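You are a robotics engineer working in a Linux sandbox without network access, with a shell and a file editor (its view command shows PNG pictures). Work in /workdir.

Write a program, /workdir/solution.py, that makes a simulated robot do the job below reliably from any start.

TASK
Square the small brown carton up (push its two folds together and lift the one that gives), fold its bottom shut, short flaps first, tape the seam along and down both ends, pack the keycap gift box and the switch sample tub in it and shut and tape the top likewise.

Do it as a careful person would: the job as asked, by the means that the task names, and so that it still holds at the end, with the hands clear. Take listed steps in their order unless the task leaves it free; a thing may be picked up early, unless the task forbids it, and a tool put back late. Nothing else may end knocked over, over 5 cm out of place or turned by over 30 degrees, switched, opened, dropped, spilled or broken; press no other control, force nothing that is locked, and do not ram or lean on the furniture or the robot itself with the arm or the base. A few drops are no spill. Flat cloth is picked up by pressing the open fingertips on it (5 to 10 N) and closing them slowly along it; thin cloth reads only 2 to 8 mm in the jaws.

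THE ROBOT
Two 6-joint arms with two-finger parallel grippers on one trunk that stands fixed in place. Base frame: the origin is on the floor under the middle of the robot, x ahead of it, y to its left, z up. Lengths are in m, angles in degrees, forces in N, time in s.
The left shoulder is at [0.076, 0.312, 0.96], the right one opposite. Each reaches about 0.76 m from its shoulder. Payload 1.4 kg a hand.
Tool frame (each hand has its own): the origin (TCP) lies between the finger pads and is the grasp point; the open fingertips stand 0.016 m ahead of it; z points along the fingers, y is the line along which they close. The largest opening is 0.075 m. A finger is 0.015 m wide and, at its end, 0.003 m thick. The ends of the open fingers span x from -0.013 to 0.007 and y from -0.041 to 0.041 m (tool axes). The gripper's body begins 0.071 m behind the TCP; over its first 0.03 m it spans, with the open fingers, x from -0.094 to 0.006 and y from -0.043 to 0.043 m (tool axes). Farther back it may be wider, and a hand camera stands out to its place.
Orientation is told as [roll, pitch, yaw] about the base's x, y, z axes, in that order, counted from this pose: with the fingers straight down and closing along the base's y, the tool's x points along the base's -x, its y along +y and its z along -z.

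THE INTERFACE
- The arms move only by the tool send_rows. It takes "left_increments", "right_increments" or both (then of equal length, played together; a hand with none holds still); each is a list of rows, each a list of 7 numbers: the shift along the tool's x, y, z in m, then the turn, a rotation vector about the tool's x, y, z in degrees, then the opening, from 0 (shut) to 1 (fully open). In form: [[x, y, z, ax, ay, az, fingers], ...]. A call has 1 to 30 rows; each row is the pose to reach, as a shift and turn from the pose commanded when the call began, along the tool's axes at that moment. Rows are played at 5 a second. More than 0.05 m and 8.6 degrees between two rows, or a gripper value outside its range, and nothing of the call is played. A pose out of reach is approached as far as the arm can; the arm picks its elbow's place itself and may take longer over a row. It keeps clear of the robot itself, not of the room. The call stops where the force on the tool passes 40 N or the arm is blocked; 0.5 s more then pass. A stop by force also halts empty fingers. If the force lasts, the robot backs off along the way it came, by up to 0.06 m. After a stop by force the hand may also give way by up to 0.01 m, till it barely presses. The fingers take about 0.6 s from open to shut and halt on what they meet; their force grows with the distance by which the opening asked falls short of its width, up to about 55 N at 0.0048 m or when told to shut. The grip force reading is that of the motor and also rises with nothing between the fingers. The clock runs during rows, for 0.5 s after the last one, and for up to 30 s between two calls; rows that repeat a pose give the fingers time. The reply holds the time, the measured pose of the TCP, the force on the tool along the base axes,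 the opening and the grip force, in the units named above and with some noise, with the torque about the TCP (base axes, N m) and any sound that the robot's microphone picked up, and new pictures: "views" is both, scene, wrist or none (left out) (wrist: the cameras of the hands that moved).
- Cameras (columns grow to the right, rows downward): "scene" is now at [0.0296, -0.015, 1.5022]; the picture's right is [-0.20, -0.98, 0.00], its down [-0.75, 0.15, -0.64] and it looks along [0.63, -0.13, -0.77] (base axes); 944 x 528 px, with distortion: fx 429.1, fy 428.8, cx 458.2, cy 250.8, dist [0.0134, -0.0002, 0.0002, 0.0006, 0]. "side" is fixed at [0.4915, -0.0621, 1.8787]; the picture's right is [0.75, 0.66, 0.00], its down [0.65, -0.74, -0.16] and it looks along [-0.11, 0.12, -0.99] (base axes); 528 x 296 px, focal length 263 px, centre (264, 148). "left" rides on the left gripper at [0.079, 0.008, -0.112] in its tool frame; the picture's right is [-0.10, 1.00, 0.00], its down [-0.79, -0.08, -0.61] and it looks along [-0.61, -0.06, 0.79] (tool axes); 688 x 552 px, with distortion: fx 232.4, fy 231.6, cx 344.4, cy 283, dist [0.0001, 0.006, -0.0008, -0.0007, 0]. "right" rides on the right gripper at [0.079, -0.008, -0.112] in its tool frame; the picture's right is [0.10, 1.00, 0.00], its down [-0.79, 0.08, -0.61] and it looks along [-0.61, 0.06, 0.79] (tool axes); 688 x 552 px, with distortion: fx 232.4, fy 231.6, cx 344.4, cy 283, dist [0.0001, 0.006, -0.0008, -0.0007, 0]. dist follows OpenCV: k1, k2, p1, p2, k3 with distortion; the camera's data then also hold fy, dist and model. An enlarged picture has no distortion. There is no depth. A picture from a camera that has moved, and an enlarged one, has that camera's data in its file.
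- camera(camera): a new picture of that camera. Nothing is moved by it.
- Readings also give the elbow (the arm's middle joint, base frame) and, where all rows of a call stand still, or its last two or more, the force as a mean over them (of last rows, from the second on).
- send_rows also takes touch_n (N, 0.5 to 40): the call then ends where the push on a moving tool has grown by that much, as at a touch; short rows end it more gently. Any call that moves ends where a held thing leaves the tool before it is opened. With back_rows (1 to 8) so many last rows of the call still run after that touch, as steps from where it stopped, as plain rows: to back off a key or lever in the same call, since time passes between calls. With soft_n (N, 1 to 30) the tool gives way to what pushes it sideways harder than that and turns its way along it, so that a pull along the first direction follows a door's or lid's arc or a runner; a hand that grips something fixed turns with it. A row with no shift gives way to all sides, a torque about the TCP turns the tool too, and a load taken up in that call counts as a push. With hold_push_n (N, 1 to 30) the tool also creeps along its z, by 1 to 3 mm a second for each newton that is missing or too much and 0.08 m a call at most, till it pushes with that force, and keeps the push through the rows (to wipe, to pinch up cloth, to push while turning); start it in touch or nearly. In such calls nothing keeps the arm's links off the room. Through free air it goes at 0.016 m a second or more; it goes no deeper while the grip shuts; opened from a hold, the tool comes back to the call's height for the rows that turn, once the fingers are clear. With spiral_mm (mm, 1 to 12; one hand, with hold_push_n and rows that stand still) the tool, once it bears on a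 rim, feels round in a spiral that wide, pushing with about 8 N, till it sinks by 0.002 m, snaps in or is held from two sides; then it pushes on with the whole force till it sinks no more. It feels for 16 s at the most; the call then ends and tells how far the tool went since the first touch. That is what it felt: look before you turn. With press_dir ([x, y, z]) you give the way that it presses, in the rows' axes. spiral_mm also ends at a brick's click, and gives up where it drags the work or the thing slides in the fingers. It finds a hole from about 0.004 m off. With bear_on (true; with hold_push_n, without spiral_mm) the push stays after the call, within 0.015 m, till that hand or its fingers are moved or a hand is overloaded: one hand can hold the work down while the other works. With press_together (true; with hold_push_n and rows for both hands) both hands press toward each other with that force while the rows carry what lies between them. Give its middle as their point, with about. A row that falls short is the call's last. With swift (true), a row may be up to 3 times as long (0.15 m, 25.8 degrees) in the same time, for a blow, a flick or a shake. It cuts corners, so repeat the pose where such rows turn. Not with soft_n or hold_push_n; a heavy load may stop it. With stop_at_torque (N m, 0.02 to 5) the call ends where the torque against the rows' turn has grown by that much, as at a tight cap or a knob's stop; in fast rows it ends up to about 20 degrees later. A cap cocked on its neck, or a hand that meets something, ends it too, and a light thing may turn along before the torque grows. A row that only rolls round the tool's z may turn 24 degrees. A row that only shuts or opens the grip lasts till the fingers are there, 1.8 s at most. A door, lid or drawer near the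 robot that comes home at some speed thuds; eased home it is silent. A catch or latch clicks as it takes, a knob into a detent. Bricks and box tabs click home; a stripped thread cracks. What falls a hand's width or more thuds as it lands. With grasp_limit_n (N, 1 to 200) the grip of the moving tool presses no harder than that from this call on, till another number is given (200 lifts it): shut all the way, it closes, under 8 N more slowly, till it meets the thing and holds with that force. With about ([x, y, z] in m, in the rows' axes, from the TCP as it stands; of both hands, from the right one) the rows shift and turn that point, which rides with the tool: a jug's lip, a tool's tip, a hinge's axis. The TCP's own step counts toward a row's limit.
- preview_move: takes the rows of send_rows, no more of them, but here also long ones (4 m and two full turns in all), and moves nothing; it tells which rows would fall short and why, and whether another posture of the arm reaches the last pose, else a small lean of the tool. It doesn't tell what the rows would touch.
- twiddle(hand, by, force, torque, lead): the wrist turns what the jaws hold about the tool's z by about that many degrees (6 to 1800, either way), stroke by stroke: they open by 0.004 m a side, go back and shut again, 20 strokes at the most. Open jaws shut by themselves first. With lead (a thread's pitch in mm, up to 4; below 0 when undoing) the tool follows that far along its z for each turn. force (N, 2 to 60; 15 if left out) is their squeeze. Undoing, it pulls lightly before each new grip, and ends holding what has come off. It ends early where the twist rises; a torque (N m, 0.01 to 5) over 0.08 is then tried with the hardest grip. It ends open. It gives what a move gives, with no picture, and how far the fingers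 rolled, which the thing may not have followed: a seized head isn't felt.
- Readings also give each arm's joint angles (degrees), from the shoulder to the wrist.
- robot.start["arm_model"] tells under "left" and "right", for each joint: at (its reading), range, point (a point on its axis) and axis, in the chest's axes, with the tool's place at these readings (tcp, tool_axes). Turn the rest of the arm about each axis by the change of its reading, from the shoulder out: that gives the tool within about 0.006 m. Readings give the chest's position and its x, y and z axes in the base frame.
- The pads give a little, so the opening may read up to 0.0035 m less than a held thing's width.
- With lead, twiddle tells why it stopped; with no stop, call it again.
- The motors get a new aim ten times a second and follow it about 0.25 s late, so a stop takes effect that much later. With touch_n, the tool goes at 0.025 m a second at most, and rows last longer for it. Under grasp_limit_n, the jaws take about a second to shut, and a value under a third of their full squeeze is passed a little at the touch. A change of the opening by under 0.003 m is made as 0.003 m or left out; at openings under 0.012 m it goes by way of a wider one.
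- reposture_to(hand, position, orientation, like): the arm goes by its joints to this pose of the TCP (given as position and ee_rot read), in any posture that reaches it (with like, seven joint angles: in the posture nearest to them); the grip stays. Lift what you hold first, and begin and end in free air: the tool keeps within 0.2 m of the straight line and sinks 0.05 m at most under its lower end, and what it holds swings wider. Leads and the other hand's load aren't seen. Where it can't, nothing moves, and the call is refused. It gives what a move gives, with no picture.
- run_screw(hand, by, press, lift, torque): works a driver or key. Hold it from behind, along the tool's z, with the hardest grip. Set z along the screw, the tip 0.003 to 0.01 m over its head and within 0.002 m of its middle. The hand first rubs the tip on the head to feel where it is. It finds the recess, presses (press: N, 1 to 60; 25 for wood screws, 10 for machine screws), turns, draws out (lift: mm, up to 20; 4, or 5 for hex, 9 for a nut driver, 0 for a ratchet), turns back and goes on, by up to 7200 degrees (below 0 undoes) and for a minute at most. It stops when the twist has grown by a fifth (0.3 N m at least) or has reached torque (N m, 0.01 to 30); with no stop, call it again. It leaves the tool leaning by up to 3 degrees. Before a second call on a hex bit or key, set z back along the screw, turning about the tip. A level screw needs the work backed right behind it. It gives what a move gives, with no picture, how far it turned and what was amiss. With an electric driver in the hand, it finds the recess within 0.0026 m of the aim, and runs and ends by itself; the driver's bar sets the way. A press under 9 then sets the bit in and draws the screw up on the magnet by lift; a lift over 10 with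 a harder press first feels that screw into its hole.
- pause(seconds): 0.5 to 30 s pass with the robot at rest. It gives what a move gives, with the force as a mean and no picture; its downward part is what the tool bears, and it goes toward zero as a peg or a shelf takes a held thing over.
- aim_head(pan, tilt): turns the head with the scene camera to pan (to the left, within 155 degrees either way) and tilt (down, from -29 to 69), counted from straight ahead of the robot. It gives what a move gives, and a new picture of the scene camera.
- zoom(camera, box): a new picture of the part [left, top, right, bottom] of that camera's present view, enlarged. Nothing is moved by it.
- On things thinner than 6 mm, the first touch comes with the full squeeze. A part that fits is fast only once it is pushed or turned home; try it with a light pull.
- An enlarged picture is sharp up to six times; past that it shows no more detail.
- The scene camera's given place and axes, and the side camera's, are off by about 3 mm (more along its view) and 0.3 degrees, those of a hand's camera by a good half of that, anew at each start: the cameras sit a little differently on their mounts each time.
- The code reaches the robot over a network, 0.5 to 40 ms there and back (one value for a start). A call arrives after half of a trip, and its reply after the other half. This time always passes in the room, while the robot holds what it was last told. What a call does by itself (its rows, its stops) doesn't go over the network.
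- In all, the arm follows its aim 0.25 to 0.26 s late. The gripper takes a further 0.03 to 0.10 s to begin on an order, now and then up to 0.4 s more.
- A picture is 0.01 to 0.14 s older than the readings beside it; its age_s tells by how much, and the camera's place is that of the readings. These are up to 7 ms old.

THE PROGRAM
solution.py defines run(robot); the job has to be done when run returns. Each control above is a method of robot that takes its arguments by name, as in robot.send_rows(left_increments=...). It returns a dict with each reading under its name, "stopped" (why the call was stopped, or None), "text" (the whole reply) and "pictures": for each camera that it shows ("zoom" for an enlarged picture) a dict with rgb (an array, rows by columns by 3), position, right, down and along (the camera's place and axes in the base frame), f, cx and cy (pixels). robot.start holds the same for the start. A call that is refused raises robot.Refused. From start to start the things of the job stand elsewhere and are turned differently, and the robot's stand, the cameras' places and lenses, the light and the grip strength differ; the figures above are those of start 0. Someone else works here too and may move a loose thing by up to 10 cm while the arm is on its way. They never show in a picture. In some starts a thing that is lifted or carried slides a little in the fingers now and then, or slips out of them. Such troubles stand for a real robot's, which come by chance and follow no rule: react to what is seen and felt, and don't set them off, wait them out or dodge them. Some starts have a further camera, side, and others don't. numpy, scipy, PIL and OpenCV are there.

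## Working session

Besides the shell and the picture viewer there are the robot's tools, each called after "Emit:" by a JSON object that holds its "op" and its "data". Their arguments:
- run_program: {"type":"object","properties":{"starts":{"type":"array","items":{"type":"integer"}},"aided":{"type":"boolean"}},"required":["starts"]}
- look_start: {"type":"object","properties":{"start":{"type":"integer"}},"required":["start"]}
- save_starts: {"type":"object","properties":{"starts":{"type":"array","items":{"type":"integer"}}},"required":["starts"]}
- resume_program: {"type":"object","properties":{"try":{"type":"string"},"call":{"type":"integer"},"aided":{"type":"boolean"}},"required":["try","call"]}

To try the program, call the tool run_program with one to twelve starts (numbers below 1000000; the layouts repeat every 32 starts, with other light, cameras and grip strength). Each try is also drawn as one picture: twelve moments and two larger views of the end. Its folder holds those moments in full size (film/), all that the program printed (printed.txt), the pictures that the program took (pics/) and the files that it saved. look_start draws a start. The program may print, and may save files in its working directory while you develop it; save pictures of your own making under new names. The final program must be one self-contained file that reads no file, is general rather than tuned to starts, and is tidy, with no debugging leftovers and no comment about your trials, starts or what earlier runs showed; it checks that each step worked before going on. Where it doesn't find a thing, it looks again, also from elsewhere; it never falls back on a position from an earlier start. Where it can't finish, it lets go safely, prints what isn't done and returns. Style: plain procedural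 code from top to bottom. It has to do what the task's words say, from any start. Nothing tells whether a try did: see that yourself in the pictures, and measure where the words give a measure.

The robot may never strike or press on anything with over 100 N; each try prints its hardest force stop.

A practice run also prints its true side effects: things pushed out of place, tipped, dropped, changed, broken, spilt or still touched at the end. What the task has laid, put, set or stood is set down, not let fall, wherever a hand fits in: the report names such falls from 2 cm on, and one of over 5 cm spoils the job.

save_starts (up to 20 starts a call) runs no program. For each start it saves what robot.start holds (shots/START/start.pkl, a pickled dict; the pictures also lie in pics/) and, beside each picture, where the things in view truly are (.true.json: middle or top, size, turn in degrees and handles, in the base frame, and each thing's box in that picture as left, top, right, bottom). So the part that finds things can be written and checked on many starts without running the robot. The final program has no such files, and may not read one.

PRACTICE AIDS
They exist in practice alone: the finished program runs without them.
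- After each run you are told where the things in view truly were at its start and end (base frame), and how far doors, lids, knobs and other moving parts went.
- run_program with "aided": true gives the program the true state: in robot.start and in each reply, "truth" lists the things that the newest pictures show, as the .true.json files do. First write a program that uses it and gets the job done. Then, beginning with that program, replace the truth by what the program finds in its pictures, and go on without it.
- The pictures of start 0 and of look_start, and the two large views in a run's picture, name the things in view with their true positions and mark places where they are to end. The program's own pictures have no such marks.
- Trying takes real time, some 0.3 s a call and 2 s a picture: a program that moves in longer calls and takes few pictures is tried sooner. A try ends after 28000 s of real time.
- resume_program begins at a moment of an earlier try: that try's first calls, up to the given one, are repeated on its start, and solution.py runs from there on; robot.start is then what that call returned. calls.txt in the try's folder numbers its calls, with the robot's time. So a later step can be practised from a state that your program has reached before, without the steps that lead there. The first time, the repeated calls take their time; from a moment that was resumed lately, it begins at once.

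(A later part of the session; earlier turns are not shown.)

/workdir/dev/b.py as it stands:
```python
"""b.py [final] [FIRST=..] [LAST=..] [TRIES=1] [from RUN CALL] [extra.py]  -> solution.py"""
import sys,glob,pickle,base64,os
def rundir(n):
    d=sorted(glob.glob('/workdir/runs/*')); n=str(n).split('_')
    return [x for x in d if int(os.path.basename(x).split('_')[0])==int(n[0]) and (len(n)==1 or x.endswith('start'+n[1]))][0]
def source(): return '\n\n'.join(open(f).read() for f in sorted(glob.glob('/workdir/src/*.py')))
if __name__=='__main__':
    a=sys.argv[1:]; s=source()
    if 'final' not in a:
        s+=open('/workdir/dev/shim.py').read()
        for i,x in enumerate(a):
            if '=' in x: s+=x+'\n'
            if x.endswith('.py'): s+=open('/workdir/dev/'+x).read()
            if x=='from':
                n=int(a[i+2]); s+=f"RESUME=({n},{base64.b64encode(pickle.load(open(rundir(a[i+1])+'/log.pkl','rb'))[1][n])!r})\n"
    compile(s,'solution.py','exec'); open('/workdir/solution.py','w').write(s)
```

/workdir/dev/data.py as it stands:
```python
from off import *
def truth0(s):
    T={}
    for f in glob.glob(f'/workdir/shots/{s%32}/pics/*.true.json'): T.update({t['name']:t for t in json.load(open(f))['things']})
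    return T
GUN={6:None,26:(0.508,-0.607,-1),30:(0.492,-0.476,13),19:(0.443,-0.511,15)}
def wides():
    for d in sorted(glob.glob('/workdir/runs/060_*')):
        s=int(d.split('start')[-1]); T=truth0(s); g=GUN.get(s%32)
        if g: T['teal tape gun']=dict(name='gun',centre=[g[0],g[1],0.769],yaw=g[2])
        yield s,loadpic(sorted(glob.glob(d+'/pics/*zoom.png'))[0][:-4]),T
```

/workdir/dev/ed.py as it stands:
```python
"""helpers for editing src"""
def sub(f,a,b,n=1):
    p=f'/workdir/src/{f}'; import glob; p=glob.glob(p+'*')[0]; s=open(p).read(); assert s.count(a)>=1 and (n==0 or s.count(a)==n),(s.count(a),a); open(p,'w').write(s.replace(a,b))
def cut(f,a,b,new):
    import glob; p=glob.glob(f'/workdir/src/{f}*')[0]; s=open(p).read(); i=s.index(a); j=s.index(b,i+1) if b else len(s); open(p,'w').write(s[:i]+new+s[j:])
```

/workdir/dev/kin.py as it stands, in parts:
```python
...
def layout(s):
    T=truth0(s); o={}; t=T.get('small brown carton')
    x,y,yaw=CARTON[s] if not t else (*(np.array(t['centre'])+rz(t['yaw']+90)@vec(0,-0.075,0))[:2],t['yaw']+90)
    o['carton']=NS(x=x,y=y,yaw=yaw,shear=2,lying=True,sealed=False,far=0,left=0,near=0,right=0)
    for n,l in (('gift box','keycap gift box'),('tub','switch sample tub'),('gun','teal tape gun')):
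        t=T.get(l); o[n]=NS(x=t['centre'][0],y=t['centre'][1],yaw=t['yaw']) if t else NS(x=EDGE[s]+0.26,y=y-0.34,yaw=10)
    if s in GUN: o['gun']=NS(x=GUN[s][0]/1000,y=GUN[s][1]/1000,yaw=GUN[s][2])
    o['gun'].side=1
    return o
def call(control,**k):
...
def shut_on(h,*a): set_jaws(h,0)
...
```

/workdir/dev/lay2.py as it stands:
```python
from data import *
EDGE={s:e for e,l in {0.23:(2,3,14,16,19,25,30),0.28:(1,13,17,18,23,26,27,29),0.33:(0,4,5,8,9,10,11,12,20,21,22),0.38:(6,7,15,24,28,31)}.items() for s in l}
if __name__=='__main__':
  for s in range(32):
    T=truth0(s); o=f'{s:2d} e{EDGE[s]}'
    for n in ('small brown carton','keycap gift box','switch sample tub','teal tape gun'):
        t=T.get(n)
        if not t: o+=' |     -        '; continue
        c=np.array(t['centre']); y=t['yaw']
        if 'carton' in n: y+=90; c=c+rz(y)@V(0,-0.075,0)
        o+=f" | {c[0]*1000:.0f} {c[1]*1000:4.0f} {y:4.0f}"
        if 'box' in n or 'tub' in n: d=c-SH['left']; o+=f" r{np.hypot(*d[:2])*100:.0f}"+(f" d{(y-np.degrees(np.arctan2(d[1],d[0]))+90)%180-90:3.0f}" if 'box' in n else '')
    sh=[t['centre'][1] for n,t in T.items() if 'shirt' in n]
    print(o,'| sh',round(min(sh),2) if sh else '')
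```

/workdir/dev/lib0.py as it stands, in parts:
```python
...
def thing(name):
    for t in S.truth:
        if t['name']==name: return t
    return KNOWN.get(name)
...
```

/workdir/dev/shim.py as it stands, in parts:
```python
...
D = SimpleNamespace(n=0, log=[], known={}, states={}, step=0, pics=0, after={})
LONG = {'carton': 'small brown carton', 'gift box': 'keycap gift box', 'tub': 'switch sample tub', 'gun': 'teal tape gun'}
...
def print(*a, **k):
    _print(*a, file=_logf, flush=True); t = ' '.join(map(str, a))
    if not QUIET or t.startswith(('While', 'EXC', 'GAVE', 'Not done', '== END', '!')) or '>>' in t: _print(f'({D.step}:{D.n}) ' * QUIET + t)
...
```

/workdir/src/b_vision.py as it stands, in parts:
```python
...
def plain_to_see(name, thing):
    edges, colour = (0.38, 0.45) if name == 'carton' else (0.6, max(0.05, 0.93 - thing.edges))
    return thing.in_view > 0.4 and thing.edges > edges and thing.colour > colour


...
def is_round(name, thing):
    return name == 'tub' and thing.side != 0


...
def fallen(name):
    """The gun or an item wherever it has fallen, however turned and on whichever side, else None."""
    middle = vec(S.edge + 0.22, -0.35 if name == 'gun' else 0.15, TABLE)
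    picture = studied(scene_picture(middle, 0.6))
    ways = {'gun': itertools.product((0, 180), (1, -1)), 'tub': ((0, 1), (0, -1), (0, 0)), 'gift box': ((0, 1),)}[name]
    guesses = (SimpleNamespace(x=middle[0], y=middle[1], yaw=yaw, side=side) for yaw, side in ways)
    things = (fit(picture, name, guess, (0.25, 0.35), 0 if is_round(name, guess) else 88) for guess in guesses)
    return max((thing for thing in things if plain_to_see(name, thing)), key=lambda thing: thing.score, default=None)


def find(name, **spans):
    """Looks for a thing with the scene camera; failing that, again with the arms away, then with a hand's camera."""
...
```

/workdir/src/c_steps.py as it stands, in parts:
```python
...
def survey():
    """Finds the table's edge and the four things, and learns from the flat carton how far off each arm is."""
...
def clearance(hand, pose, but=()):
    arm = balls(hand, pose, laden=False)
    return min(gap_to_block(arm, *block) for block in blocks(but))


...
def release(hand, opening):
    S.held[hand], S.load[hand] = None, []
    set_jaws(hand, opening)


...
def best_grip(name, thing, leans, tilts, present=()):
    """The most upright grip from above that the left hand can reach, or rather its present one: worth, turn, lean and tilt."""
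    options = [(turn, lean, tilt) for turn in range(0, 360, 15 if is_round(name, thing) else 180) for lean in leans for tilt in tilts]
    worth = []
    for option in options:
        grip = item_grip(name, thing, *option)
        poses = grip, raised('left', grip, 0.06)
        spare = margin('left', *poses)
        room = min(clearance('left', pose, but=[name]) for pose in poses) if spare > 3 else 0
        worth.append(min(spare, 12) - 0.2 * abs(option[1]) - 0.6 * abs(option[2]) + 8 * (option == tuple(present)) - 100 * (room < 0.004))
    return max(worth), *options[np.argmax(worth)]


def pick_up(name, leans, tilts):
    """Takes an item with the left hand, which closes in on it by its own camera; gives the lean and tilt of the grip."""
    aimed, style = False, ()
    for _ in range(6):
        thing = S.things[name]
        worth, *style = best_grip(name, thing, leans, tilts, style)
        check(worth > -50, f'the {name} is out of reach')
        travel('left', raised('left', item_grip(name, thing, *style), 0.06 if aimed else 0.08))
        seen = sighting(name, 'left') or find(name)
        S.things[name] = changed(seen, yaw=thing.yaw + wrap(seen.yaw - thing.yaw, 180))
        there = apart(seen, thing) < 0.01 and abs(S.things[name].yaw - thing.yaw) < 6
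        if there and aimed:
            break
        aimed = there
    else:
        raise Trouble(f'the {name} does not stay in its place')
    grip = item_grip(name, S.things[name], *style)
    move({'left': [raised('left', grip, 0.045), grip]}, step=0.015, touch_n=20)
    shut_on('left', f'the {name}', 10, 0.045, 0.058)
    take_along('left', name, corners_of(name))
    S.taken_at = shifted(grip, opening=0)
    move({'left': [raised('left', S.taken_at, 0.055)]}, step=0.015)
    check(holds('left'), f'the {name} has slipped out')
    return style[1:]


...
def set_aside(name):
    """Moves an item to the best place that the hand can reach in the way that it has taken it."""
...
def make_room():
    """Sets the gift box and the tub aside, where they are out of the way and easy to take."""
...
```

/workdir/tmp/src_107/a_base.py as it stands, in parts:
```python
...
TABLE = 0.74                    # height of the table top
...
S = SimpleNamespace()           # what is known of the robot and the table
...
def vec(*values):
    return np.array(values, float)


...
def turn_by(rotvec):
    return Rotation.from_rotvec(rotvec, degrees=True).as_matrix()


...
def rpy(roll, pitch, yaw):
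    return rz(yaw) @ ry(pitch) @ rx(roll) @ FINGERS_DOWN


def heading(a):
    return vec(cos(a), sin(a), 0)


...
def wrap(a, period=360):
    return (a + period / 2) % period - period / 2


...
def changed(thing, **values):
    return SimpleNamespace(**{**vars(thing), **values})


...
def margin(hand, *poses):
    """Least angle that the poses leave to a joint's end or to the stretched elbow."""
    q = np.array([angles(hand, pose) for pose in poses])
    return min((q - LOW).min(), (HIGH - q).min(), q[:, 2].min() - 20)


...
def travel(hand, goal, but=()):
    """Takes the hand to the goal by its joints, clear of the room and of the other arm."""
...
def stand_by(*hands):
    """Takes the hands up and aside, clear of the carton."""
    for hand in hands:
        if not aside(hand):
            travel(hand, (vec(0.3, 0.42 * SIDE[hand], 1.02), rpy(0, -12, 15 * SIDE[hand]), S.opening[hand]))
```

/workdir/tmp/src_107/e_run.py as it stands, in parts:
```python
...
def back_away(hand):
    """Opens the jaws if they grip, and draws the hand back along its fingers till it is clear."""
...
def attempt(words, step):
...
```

View /workdir/tmp/m.jpg

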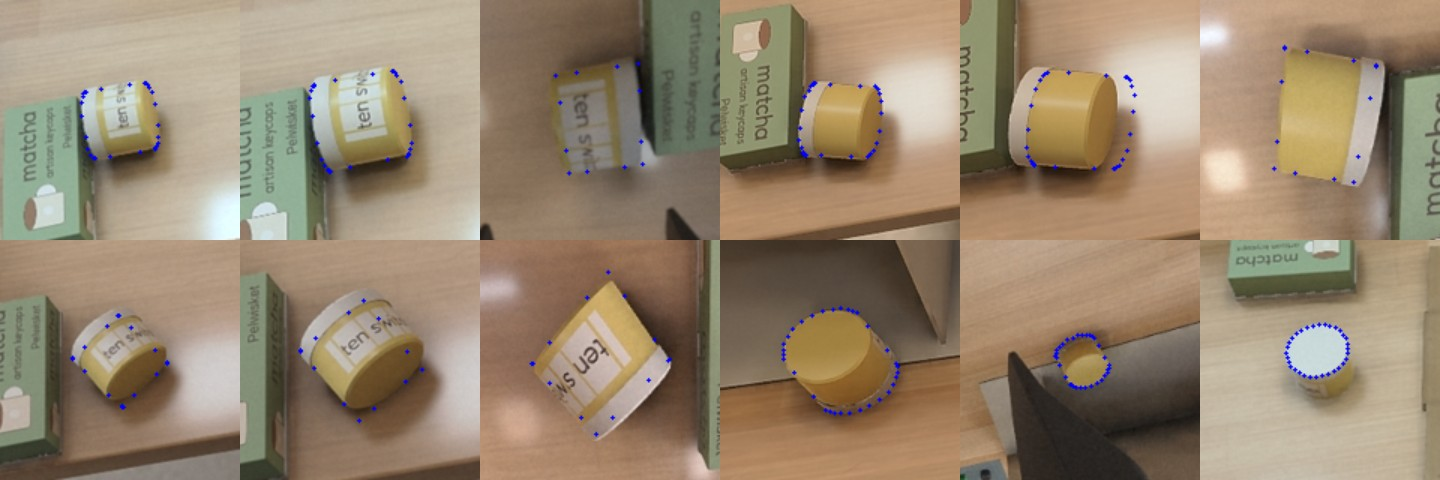

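```bash
cd /workdir/dev; cat > e_.py <<'EOF'
from ed import *
sub('b', "key=lambda thing: thing.score, default=None)", "key=lambda thing: thing.score * (1 if thing.side else 0.8), default=None)")
sub('b', "    return max((thing for thing in things if plain_to_see(name, thing)), key=", "    things = [thing for thing in things if plain_to_see(name, thing)]\n    return max(things, key=")
sub('c', "    options = [(turn, lean, tilt) for turn in range(0, 360, 15 if is_round(name, thing) else 180) for lean in leans for tilt in tilts]\n",
 "    options = list(itertools.product(range(0, 360, 180 if name == 'gift box' else 15 if thing.side else 90), leans, tilts))\n")
sub('c', "    aimed, style = False, ()\n", "    aimed, style, period, askew = False, (), *((90, 15) if name == 'tub' else (180, 6))\n")
sub('c', "wrap(seen.yaw - thing.yaw, 180))", "wrap(seen.yaw - thing.yaw, period))")
sub('c', "abs(S.things[name].yaw - thing.yaw) < 6\n", "abs(S.things[name].yaw - thing.yaw) < askew\n")
sub('c', "shut_on('left', f'the {name}', 10, 0.045, 0.058)", "shut_on('left', f'the {name}', 10, 0.045 if thing.side else 0.038, 0.058)")
sub('c', "    aimed, style, period, askew = False, (), *((90, 15) if name == 'tub' else (180, 6))\n", "    period, askew = (90, 15) if name == 'tub' else (180, 6)\n    aimed, style = False, ()\n")
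EOF
python3 e_.py; sed -i "s/o\['gun'\].side=1/for n in ('gun','tub','gift box'): o[n].side=1/" kin.py; python3 kin.py 0 2 2>&1 | tail; cat > xtub2.py <<'EOF'
def tumble(roll, up, y):
    find('tub'); pick_up('tub', (0,), (0,))
    p = vec(S.edge + 0.2, y, TABLE + 0.03 + up)
    best = max(((p, turn_by(s * roll * heading(a)) @ rpy(0, 0, y), 0) for s in (1, -1) for a in range(0, 180, 30) for y in (a + 90, a - 90)),
               key=lambda q: min(10, margin('left', q)) + 1000 * min(0.01, clearance('left', q, ['tub'])))
    travel('left', best, but=['tub']); release('left', 1); call('pause', seconds=3)
    S.things['tub'] = changed(S.things['tub'], x=p[0], y=p[1]); back_away('left'); stand_by('left')
def BODY():
    S.tries = 0; survey(); make_room()
    for k in range(2):
        tumble(75, 0.07, 0.16)
        print('! recovered', attempt('recovering', lambda: (set_aside('tub'), stand_by('left'))), S.things['tub'].side, D.known[LONG['tub']]['centre'], D.known[LONG['tub']]['tilt'])
EOF
python3 b.py QUIET=1 FIRST=1 LAST=0 xtub2.py
```

```text
0 0.33 t795
2 0.23 t774 2:gunr@crack_open=-5 11:rooml4b25/37@pick_up=-0 11:rooml4b33/45@pick_up=-0
```

Emit:
{"op": "run_program", "data": {"starts": [140,130,141], "aided": true}}

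```text
start 140: the program ran to its end; ended at 229 s after 140 calls; force stops 0; side effects: none; picture: runs/111_start140/film.png
truly, at the start (base frame, m): small brown carton middle [0.474, -0.109, 0.742], turned -98.0 degrees; keycap gift box middle [0.605, 0.106, 0.758], turned 85.0 degrees; small brown carton inside top [0.43, -0.103, 0.818], turned -98.0 degrees; switch sample tub middle [0.49, 0.088, 0.761], turned -166.0 degrees; folded green t-shirt middle [0.486, 0.414, 0.77], turned -89.0 degrees; folded green t-shirt middle [0.483, 0.405, 0.75], turned -91.0 degrees; teal tape gun middle [0.529, -0.577, 0.769], turned 1.0 degrees; small brown carton right bottom flap middle [0.365, -0.281, 0.744], turned to -0.0 degrees (shut 90.0, open 0.0); small brown carton right wall middle [0.449, -0.293, 0.744], turned to 2.0 degrees (shut 90.0, open 0.0); small brown carton back bottom flap middle [0.366, -0.246, 0.751], turned to 0.0 degrees (shut 90.0, open 0.0); small brown carton back wall middle [0.454, -0.258, 0.751], turned to 178.0 degrees (shut 90.0, open 0.0); small brown carton back top flap middle [0.542, -0.27, 0.751], turned to 0.0 degrees (shut 90.0, open 0.0)
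truly, at the end (base frame, m): small brown carton middle [0.474, -0.109, 0.742], turned -98.0 degrees; keycap gift box middle [0.398, 0.259, 0.758], turned 0.0 degrees; small brown carton inside top [0.43, -0.103, 0.818], turned -98.0 degrees; switch sample tub middle [0.521, 0.261, 0.761], turned 162.0 degrees; folded green t-shirt middle [0.486, 0.414, 0.77], turned -89.0 degrees; folded green t-shirt middle [0.483, 0.405, 0.75], turned -91.0 degrees; small brown carton right bottom flap middle [0.365, -0.281, 0.744], turned to -0.0 degrees (shut 90.0, open 0.0)
truly, parts that move: small brown carton right bottom flap turns from 90 (shut) to 0 (open) degrees: -0 at the start, -0 to -0 on the way, -0 at the end; small brown carton right wall turns from 90 (shut) to 0 (open) degrees: 2 at the start, 2 to 2 on the way, 2 at the end; small brown carton back bottom flap turns from 90 (shut) to 0 (open) degrees: 0 at the start, 0 to 0 on the way, 0 at the end; small brown carton back wall turns from 90 (shut) to 0 (open) degrees: 178 at the start, 178 to 178 on the way, 178 at the end; small brown carton back top flap turns from 90 (shut) to 0 (open) degrees: 0 at the start, 0 to 0 on the way, 0 at the end; small brown carton left bottom flap turns from 90 (shut) to 0 (open) degrees: 0 at the start, 0 to 0 on the way, 0 at the end; small brown carton front bottom flap turns from 90 (shut) to 0 (open) degrees: 0 at the start, 0 to 0 on the way, 0 at the end; small brown carton left wall turns from 90 (shut) to 0 (open) degrees: 2 at the start, 2 to 2 on the way, 2 at the end
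(0:108) ! recovered True -1 [0.518, 0.262, 0.761] 180
(0:140) ! recovered True 1 [0.521, 0.261, 0.761] 0
(1:140) == END [140] t229

start 130: the program ran to its end; ended at 201 s after 122 calls; force stops 0; side effects: none; picture: runs/111_start130/film.png
truly, at the start (base frame, m): small brown carton middle [0.405, -0.025, 0.742], turned -90.0 degrees; keycap gift box middle [0.365, 0.177, 0.758], turned -178.0 degrees; small brown carton inside top [0.36, -0.025, 0.818], turned -90.0 degrees; switch sample tub middle [0.477, 0.259, 0.761], turned 26.0 degrees; folded green t-shirt middle [0.386, 0.564, 0.77], turned -89.0 degrees; small brown carton back bottom flap middle [0.316, -0.175, 0.751], turned to 0.0 degrees (shut 90.0, open 0.0); folded green t-shirt middle [0.383, 0.555, 0.75], turned -91.0 degrees; small brown carton front bottom flap middle [0.316, -0.025, 0.742], turned to 0.0 degrees (shut 90.0, open 0.0); small brown carton left bottom flap middle [0.32, 0.01, 0.748], turned to 0.0 degrees (shut 90.0, open 0.0); small brown carton back wall middle [0.405, -0.175, 0.751], turned to 178.0 degrees (shut 90.0, open 0.0); small brown carton left wall middle [0.405, 0.01, 0.748], turned to 2.0 degrees (shut 90.0, open 0.0); small brown carton back top flap middle [0.494, -0.175, 0.751], turned to 0.0 degrees (shut 90.0, open 0.0); small brown carton front top flap middle [0.494, -0.025, 0.742], turned to 0.0 degrees (shut 90.0, open 0.0); small brown carton left top flap middle [0.49, 0.01, 0.748], turned to 0.0 degrees (shut 90.0, open 0.0); macro pad leaflet middle [0.671, -0.15, 0.873], turned 90.0 degrees; teal tape gun middle [0.444, -0.441, 0.769], turned 10.0 degrees
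truly, at the end (base frame, m): small brown carton middle [0.405, -0.025, 0.742], turned -90.0 degrees; keycap gift box middle [0.342, 0.262, 0.758], turned -178.0 degrees; small brown carton inside top [0.36, -0.025, 0.818], turned -90.0 degrees; switch sample tub middle [0.466, 0.261, 0.761], turned -2.0 degrees; folded green t-shirt middle [0.386, 0.564, 0.77], turned -89.0 degrees; folded green t-shirt middle [0.383, 0.555, 0.75], turned -91.0 degrees; teal tape gun middle [0.444, -0.441, 0.769], turned 10.0 degrees; mould leaflet middle [0.671, 0.41, 0.873], turned 90.0 degrees
truly, parts that move: small brown carton back bottom flap turns from 90 (shut) to 0 (open) degrees: 0 at the start, 0 to 0 on the way, 0 at the end; small brown carton front bottom flap turns from 90 (shut) to 0 (open) degrees: 0 at the start, 0 to 0 on the way, 0 at the end; small brown carton left bottom flap turns from 90 (shut) to 0 (open) degrees: 0 at the start, 0 to 0 on the way, 0 at the end; small brown carton back wall turns from 90 (shut) to 0 (open) degrees: 178 at the start, 178 to 178 on the way, 178 at the end; small brown carton left wall turns from 90 (shut) to 0 (open) degrees: 2 at the start, 2 to 2 on the way, 2 at the end; small brown carton back top flap turns from 90 (shut) to 0 (open) degrees: 0 at the start, 0 to 0 on the way, 0 at the end; small brown carton front top flap turns from 90 (shut) to 0 (open) degrees: 0 at the start, 0 to 0 on the way, 0 at the end; small brown carton left top flap turns from 90 (shut) to 0 (open) degrees: 0 at the start, 0 to 0 on the way, 0 at the end
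(0:90) ! recovered True -1 [0.453, 0.261, 0.761] 180
(0:122) ! recovered True 1 [0.466, 0.261, 0.761] 0
(1:122) == END [122] t200

start 141: the program ran to its end; ended at 182 s after 115 calls; force stops 0; side effects: none; picture: runs/111_start141/film.png
truly, at the start (base frame, m): small brown carton middle [0.442, -0.211, 0.742], turned -94.0 degrees; keycap gift box middle [0.478, 0.118, 0.758], turned 12.0 degrees; small brown carton inside top [0.397, -0.208, 0.818], turned -94.0 degrees; switch sample tub middle [0.404, 0.019, 0.761], turned -163.0 degrees; small brown carton front bottom flap middle [0.353, -0.205, 0.742], turned to 0.0 degrees (shut 90.0, open 0.0); small brown carton left bottom flap middle [0.36, -0.17, 0.748], turned to 0.0 degrees (shut 90.0, open 0.0); folded green t-shirt middle [0.436, 0.414, 0.77], turned -89.0 degrees; small brown carton back bottom flap middle [0.342, -0.354, 0.751], turned to 0.0 degrees (shut 90.0, open 0.0); folded green t-shirt middle [0.433, 0.405, 0.75], turned -91.0 degrees; small brown carton left wall middle [0.444, -0.176, 0.748], turned to 2.0 degrees (shut 90.0, open 0.0); small brown carton back wall middle [0.43, -0.361, 0.751], turned to 178.0 degrees (shut 90.0, open 0.0); small brown carton front top flap middle [0.53, -0.218, 0.742], turned to 0.0 degrees (shut 90.0, open 0.0); small brown carton left top flap middle [0.529, -0.183, 0.748], turned to 0.0 degrees (shut 90.0, open 0.0); small brown carton back top flap middle [0.519, -0.368, 0.751], turned to 0.0 degrees (shut 90.0, open 0.0); macro pad leaflet middle [0.721, -0.3, 0.873], turned 90.0 degrees
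truly, at the end (base frame, m): small brown carton middle [0.442, -0.211, 0.742], turned -94.0 degrees; keycap gift box middle [0.348, 0.261, 0.758], turned 0.0 degrees; small brown carton inside top [0.397, -0.208, 0.818], turned -94.0 degrees; switch sample tub middle [0.461, 0.099, 0.761], turned 100.0 degrees; folded green t-shirt middle [0.436, 0.414, 0.77], turned -89.0 degrees; folded green t-shirt middle [0.433, 0.405, 0.75], turned -91.0 degrees; mould leaflet middle [0.721, 0.26, 0.873], turned 90.0 degrees; small brown carton left wall middle [0.444, -0.176, 0.748], turned to 2.0 degrees (shut 90.0, open 0.0); small brown carton left top flap middle [0.529, -0.183, 0.748], turned to 0.0 degrees (shut 90.0, open 0.0); small brown carton left bottom flap middle [0.36, -0.17, 0.748], turned to 0.0 degrees (shut 90.0, open 0.0); small brown carton right bottom flap middle [0.343, -0.389, 0.744], turned to -0.0 degrees (shut 90.0, open 0.0); small brown carton back bottom flap middle [0.342, -0.354, 0.751], turned to 0.0 degrees (shut 90.0, open 0.0); small brown carton front top flap middle [0.53, -0.218, 0.742], turned to 0.0 degrees (shut 90.0, open 0.0); small brown carton front bottom flap middle [0.353, -0.205, 0.742], turned to 0.0 degrees (shut 90.0, open 0.0); volume knob middle [0.858, -0.001, 0.748], turned 90.0 degrees; small brown carton back wall middle [0.43, -0.361, 0.751], turned to 178.0 degrees (shut 90.0, open 0.0)
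truly, parts that move: small brown carton front bottom flap turns from 90 (shut) to 0 (open) degrees: 0 at the start, 0 to 0 on the way, 0 at the end; small brown carton left bottom flap turns from 90 (shut) to 0 (open) degrees: 0 at the start, 0 to 0 on the way, 0 at the end; small brown carton back bottom flap turns from 90 (shut) to 0 (open) degrees: 0 at the start, 0 to 0 on the way, 0 at the end; small brown carton left wall turns from 90 (shut) to 0 (open) degrees: 2 at the start, 2 to 2 on the way, 2 at the end; small brown carton back wall turns from 90 (shut) to 0 (open) degrees: 178 at the start, 178 to 178 on the way, 178 at the end; small brown carton front top flap turns from 90 (shut) to 0 (open) degrees: 0 at the start, 0 to 0 on the way, 0 at the end; small brown carton left top flap turns from 90 (shut) to 0 (open) degrees: 0 at the start, 0 to 0 on the way, 0 at the end; small brown carton back top flap turns from 90 (shut) to 0 (open) degrees: 0 at the start, 0 to 0 on the way, 0 at the end
(0:106) ! recovered True -1 [0.464, 0.263, 0.761] 180
(0:115) EXC Trouble('a move was stopped (stopped in row 9 (left hand): the held thing left the tool; the commanded pose is now the measured one)') ['BODY:1963', 'tumble:1958', 'travel:375', 'send:262']
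```

```bash
cd /workdir/dev; cp -r ../src ../tmp/src_111; cat > xtub3.py <<'EOF'
def tumble(roll, up, y):
    find('tub'); pick_up('tub', (0,), (0,))
    p = vec(S.edge + 0.2, y, TABLE + 0.03 + up)
    best = max(((p, turn_by(s * roll * heading(a)) @ rpy(0, 0, y), 0) for s in (1, -1) for a in range(0, 180, 30) for y in (a + 90, a - 90)),
               key=lambda q: min(10, margin('left', q)) + 1000 * min(0.01, clearance('left', q, ['tub'])))
    travel('left', best, but=['tub']); release('left', 1); call('pause', seconds=3)
    S.things['tub'] = changed(S.things['tub'], x=p[0], y=p[1]); back_away('left'); stand_by('left')
def BODY():
    S.tries = 0; survey(); attempt('room', make_room)
    attempt('tumbling', lambda: tumble(62, 0.035, 0.16))
    print('! recovered', attempt('recovering', lambda: (set_aside('tub'), stand_by('left'))), S.things['tub'].side, D.known[LONG['tub']]['centre'], D.known[LONG['tub']]['tilt'])
EOF
python3 b.py QUIET=1 FIRST=1 LAST=12 xtub3.py
```

```text
(no output)
```

Emit:
{"op": "run_program", "data": {"starts": [140,130,137], "aided": true}}

```text
start 140: the program ran to its end; ended at 876 s after 440 calls; force stops 0; side effects: none; picture: runs/112_start140/film.png
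truly, at the start (base frame, m): small brown carton middle [0.474, -0.109, 0.742], turned -98.0 degrees; keycap gift box middle [0.605, 0.106, 0.758], turned 85.0 degrees; small brown carton inside top [0.43, -0.103, 0.818], turned -98.0 degrees; switch sample tub middle [0.49, 0.088, 0.761], turned -166.0 degrees; folded green t-shirt middle [0.486, 0.414, 0.77], turned -89.0 degrees; folded green t-shirt middle [0.483, 0.405, 0.75], turned -91.0 degrees; teal tape gun middle [0.529, -0.577, 0.769], turned 1.0 degrees; small brown carton right bottom flap middle [0.365, -0.281, 0.744], turned to -0.0 degrees (shut 90.0, open 0.0); small brown carton right wall middle [0.449, -0.293, 0.744], turned to 2.0 degrees (shut 90.0, open 0.0); small brown carton back bottom flap middle [0.366, -0.246, 0.751], turned to 0.0 degrees (shut 90.0, open 0.0); small brown carton back wall middle [0.454, -0.258, 0.751], turned to 178.0 degrees (shut 90.0, open 0.0); small brown carton back top flap middle [0.542, -0.27, 0.751], turned to 0.0 degrees (shut 90.0, open 0.0)
truly, at the end (base frame, m): small brown carton middle [0.498, 0.034, 0.792], turned -70.0 degrees; keycap gift box middle [0.467, 0.021, 0.765], turned -69.0 degrees; small brown carton inside top [0.426, 0.008, 0.748], turned -70.0 degrees; switch sample tub middle [0.401, -0.01, 0.77], turned 123.0 degrees; folded green t-shirt middle [0.486, 0.414, 0.77], turned -89.0 degrees; folded green t-shirt middle [0.483, 0.405, 0.75], turned -91.0 degrees; teal tape gun middle [0.47, -0.55, 0.769], turned 33.0 degrees; small brown carton left wall middle [0.389, 0.11, 0.792], turned to 87.4 degrees (shut 90.0, open 0.0); small brown carton left top flap middle [0.403, 0.075, 0.837], turned to 93.0 degrees (shut 90.0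, open 0.0); small brown carton back top flap middle [0.356, -0.024, 0.881], turned to 0.3 degrees (shut 90.0, open 0.0); small brown carton right wall middle [0.464, -0.1, 0.792], turned to 87.4 degrees (shut 90.0, open 0.0); small brown carton right top flap middle [0.45, -0.065, 0.838], turned to 92.4 degrees (shut 90.0, open 0.0)
truly, parts that move: small brown carton right bottom flap turns from 90 (shut) to 0 (open) degrees: -0 at the start, -0.7 to 149.7 on the way, 89.9 at the end; small brown carton right wall turns from 90 (shut) to 0 (open) degrees: 2 at the start, 2 to 91.4 on the way, 87.4 at the end; small brown carton back bottom flap turns from 90 (shut) to 0 (open) degrees: 0 at the start, -11.4 to 90.4 on the way, 90.2 at the end; small brown carton back wall turns from 90 (shut) to 0 (open) degrees: 178 at the start, 45 to 178 on the way, 92.6 at the end; small brown carton back top flap turns from 90 (shut) to 0 (open) degrees: 0 at the start, -2.9 to 10.8 on the way, 0.3 at the end; small brown carton left bottom flap turns from 90 (shut) to 0 (open) degrees: 0 at the start, 0 to 156.4 on the way, 89.9 at the end; small brown carton front bottom flap turns from 90 (shut) to 0 (open) degrees: 0 at the start, -3 to 90.4 on the way, 90.2 at the end; small brown carton left wall turns from 90 (shut) to 0 (open) degrees: 2 at the start, 2 to 135 on the way, 87.4 at the end
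(0:105) ! recovered True 0 [0.519, 0.258, 0.766] 88
(12:440) ! in carton gift box [ 43.  -2. -27.] y1 n440 tub [-29.  -8. -22.] y13 n440 Kbf=90 fbf=90 lbf=90 rbf=90 ltf=93 rtf=92 Kw=93 lw=87 rw=87
(13:440) == END [440] t876

start 130: the program ran to its end; ended at 859 s after 438 calls; force stops 0; side effects: none; picture: runs/112_start130/film.png
truly, at the start (base frame, m): small brown carton middle [0.405, -0.025, 0.742], turned -90.0 degrees; keycap gift box middle [0.365, 0.177, 0.758], turned -178.0 degrees; small brown carton inside top [0.36, -0.025, 0.818], turned -90.0 degrees; switch sample tub middle [0.477, 0.259, 0.761], turned 26.0 degrees; folded green t-shirt middle [0.386, 0.564, 0.77], turned -89.0 degrees; small brown carton back bottom flap middle [0.316, -0.175, 0.751], turned to 0.0 degrees (shut 90.0, open 0.0); folded green t-shirt middle [0.383, 0.555, 0.75], turned -91.0 degrees; small brown carton front bottom flap middle [0.316, -0.025, 0.742], turned to 0.0 degrees (shut 90.0, open 0.0); small brown carton left bottom flap middle [0.32, 0.01, 0.748], turned to 0.0 degrees (shut 90.0, open 0.0); small brown carton back wall middle [0.405, -0.175, 0.751], turned to 178.0 degrees (shut 90.0, open 0.0); small brown carton left wall middle [0.405, 0.01, 0.748], turned to 2.0 degrees (shut 90.0, open 0.0); small brown carton back top flap middle [0.494, -0.175, 0.751], turned to 0.0 degrees (shut 90.0, open 0.0); small brown carton front top flap middle [0.494, -0.025, 0.742], turned to 0.0 degrees (shut 90.0, open 0.0); small brown carton left top flap middle [0.49, 0.01, 0.748], turned to 0.0 degrees (shut 90.0, open 0.0); macro pad leaflet middle [0.671, -0.15, 0.873], turned 90.0 degrees; teal tape gun middle [0.444, -0.441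, 0.769], turned 10.0 degrees
truly, at the end (base frame, m): small brown carton middle [0.483, -0.009, 0.792], turned -80.0 degrees; keycap gift box middle [0.452, -0.012, 0.765], turned 103.0 degrees; small brown carton inside top [0.407, -0.021, 0.748], turned -80.0 degrees; switch sample tub middle [0.384, -0.03, 0.765], turned 106.0 degrees; teal tape gun middle [0.414, -0.455, 0.769], turned 40.0 degrees; folded green t-shirt middle [0.386, 0.564, 0.77], turned -89.0 degrees; folded green t-shirt middle [0.383, 0.555, 0.75], turned -91.0 degrees; small brown carton right wall middle [0.426, -0.135, 0.792], turned to 87.5 degrees (shut 90.0, open 0.0); small brown carton right top flap middle [0.419, -0.097, 0.838], turned to 92.3 degrees (shut 90.0, open 0.0); small brown carton back top flap middle [0.332, -0.04, 0.881], turned to -1.2 degrees (shut 90.0, open 0.0); small brown carton left wall middle [0.389, 0.086, 0.792], turned to 87.5 degrees (shut 90.0, open 0.0); small brown carton left top flap middle [0.397, 0.049, 0.836], turned to 94.2 degrees (shut 90.0, open 0.0); mould leaflet middle [0.671, 0.41, 0.873], turned 90.0 degrees; small brown carton right bottom flap middle [0.419, -0.097, 0.746], turned to 89.9 degrees (shut 90.0, open 0.0); small brown carton back wall middle [0.333, -0.04, 0.792], turned to 92.5 degrees (shut 90.0, open 0.0)
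truly, parts that move: small brown carton back bottom flap turns from 90 (shut) to 0 (open) degrees: 0 at the start, -23.1 to 90.4 on the way, 90.2 at the end; small brown carton front bottom flap turns from 90 (shut) to 0 (open) degrees: 0 at the start, -3.9 to 90.4 on the way, 90.2 at the end; small brown carton left bottom flap turns from 90 (shut) to 0 (open) degrees: 0 at the start, 0 to 152.9 on the way, 89.9 at the end; small brown carton back wall turns from 90 (shut) to 0 (open) degrees: 178 at the start, 45 to 178 on the way, 92.5 at the end; small brown carton left wall turns from 90 (shut) to 0 (open) degrees: 2 at the start, 2 to 135 on the way, 87.5 at the end; small brown carton back top flap turns from 90 (shut) to 0 (open) degrees: 0 at the start, -1.5 to 6.7 on the way, -1.2 at the end; small brown carton front top flap turns from 90 (shut) to 0 (open) degrees: 0 at the start, -6.6 to 5.4 on the way, -1.4 at the end; small brown carton left top flap turns from 90 (shut) to 0 (open) degrees: 0 at the start, -2 to 155.7 on the way, 94.2 at the end
(0:87) ! recovered True 1 [0.467, 0.263, 0.761] 0
(12:438) ! in carton gift box [ 46.   2. -27.] y3 n438 tub [-24.  -3. -27.] y6 n438 Kbf=90 fbf=90 lbf=90 rbf=90 ltf=94 rtf=92 Kw=92 lw=88 rw=88
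(13:438) == END [438] t859

start 137: the program ran to its end; ended at 882 s after 451 calls; force stops 0; side effects: none; picture: runs/112_start137/film.png
truly, at the start (base frame, m): small brown carton middle [0.486, -0.128, 0.742], turned -98.0 degrees; keycap gift box middle [0.455, 0.164, 0.758], turned -170.0 degrees; small brown carton inside top [0.442, -0.122, 0.818], turned -98.0 degrees; switch sample tub middle [0.575, 0.036, 0.761], turned 82.0 degrees; folded green t-shirt middle [0.486, 0.464, 0.77], turned -89.0 degrees; folded green t-shirt middle [0.483, 0.455, 0.75], turned -91.0 degrees; small brown carton back bottom flap middle [0.378, -0.265, 0.751], turned to 0.0 degrees (shut 90.0, open 0.0); small brown carton front bottom flap middle [0.398, -0.116, 0.742], turned to 0.0 degrees (shut 90.0, open 0.0); small brown carton left bottom flap middle [0.407, -0.082, 0.748], turned to 0.0 degrees (shut 90.0, open 0.0); small brown carton back wall middle [0.466, -0.277, 0.751], turned to 178.0 degrees (shut 90.0, open 0.0); small brown carton left wall middle [0.491, -0.094, 0.748], turned to 2.0 degrees (shut 90.0, open 0.0); small brown carton back top flap middle [0.553, -0.289, 0.751], turned to 0.0 degrees (shut 90.0, open 0.0); small brown carton front top flap middle [0.574, -0.141, 0.742], turned to 0.0 degrees (shut 90.0, open 0.0); small brown carton left top flap middle [0.575, -0.105, 0.748], turned to 0.0 degrees (shut 90.0, open 0.0); green t-shirt middle [0.554, 0.8, 0.742], its own corners (two of the hem, then the upper outer ends) [[0.372, 0.665, 0.742], [0.372, 0.934, 0.745], [0.642, 1.009, 0.743], [0.642, 0.591, 0.743]], the middle of its top edge [0.715, 0.8, 0.742], 100% lying open
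truly, at the end (base frame, m): small brown carton middle [0.487, 0.029, 0.792], turned -73.0 degrees; keycap gift box middle [0.456, 0.02, 0.765], turned 112.0 degrees; small brown carton inside top [0.413, 0.006, 0.748], turned -73.0 degrees; switch sample tub middle [0.39, -0.004, 0.765], turned 27.0 degrees; folded green t-shirt middle [0.486, 0.464, 0.77], turned -89.0 degrees; folded green t-shirt middle [0.483, 0.455, 0.75], turned -91.0 degrees; teal tape gun middle [0.474, -0.548, 0.769], turned 35.0 degrees; small brown carton left wall middle [0.381, 0.11, 0.792], turned to 87.4 degrees (shut 90.0, open 0.0); small brown carton left top flap middle [0.394, 0.074, 0.837], turned to 93.8 degrees (shut 90.0, open 0.0); small brown carton right wall middle [0.447, -0.104, 0.792], turned to 87.4 degrees (shut 90.0, open 0.0); small brown carton right top flap middle [0.434, -0.068, 0.837], turned to 92.6 degrees (shut 90.0, open 0.0); small brown carton back top flap middle [0.342, -0.022, 0.881], turned to 0.1 degrees (shut 90.0, open 0.0); small brown carton left bottom flap middle [0.394, 0.074, 0.746], turned to 89.9 degrees (shut 90.0, open 0.0)
truly, parts that move: small brown carton back bottom flap turns from 90 (shut) to 0 (open) degrees: 0 at the start, -11.5 to 90.4 on the way, 90.2 at the end; small brown carton front bottom flap turns from 90 (shut) to 0 (open) degrees: 0 at the start, -4.4 to 90.4 on the way, 90.2 at the end; small brown carton left bottom flap turns from 90 (shut) to 0 (open) degrees: 0 at the start, -2.1 to 152.6 on the way, 89.9 at the end; small brown carton back wall turns from 90 (shut) to 0 (open) degrees: 178 at the start, 45 to 178 on the way, 92.6 at the end; small brown carton left wall turns from 90 (shut) to 0 (open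) degrees: 2 at the start, 2 to 135 on the way, 87.4 at the end; small brown carton back top flap turns from 90 (shut) to 0 (open) degrees: 0 at the start, -3.8 to 9.4 on the way, 0.1 at the end; small brown carton front top flap turns from 90 (shut) to 0 (open) degrees: 0 at the start, -9 to 5.7 on the way, -1.4 at the end; small brown carton left top flap turns from 90 (shut) to 0 (open) degrees: 0 at the start, 0 to 155.1 on the way, 93.8 at the end
(0:106) ! recovered True -1 [0.519, 0.262, 0.761] 180
(12:451) ! in carton gift box [ 45.   0. -27.] y5 n451 tub [-26.  -3. -27.] y-80 n451 Kbf=90 fbf=90 lbf=90 rbf=90 ltf=94 rtf=93 Kw=93 lw=87 rw=87
(13:451) == END [451] t882
```

```bash
cd /workdir/dev; diff -r ../src ../tmp/src_111 && echo same; python3 b.py final; wc ../solution.py; python3 -m pyflakes ../solution.py 2>&1 | head; tail -30 ../solution.py
```

```text
same
 1878 12171 90351 ../solution.py
python3.13: No module named pyflakes
            print(f'While letting go: {trouble}.')


def attempt(words, step):
    for S.tries in range(4):
        try:
            step()
            return True
        except Trouble as trouble:
            print(f'While {words}: {trouble}.')
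            let_go()
    return False


def begin(robot):
    S.robot, S.reply, S.heard, S.things, S.edge = robot, robot.start, '', {}, 0.2
    S.gun_home = S.tape = None
    S.error = {hand: np.zeros(14) for hand in HANDS}
    S.sent = {hand: reading(hand) for hand in HANDS}
    S.opening = {hand: min(1, jaws(hand) / 0.075) for hand in HANDS}
    S.held, S.load, S.least = dict.fromkeys(HANDS), {hand: [] for hand in HANDS}, dict.fromkeys(HANDS, 0)


def run(robot):
    begin(robot)
    for done, (words, step) in enumerate(STEPS):
        if not attempt(words, step):
            print('Not done: ' + ', '.join(words for words, _ in STEPS[done:]) + '.')
            return
    print('The carton is packed and taped shut.')
```

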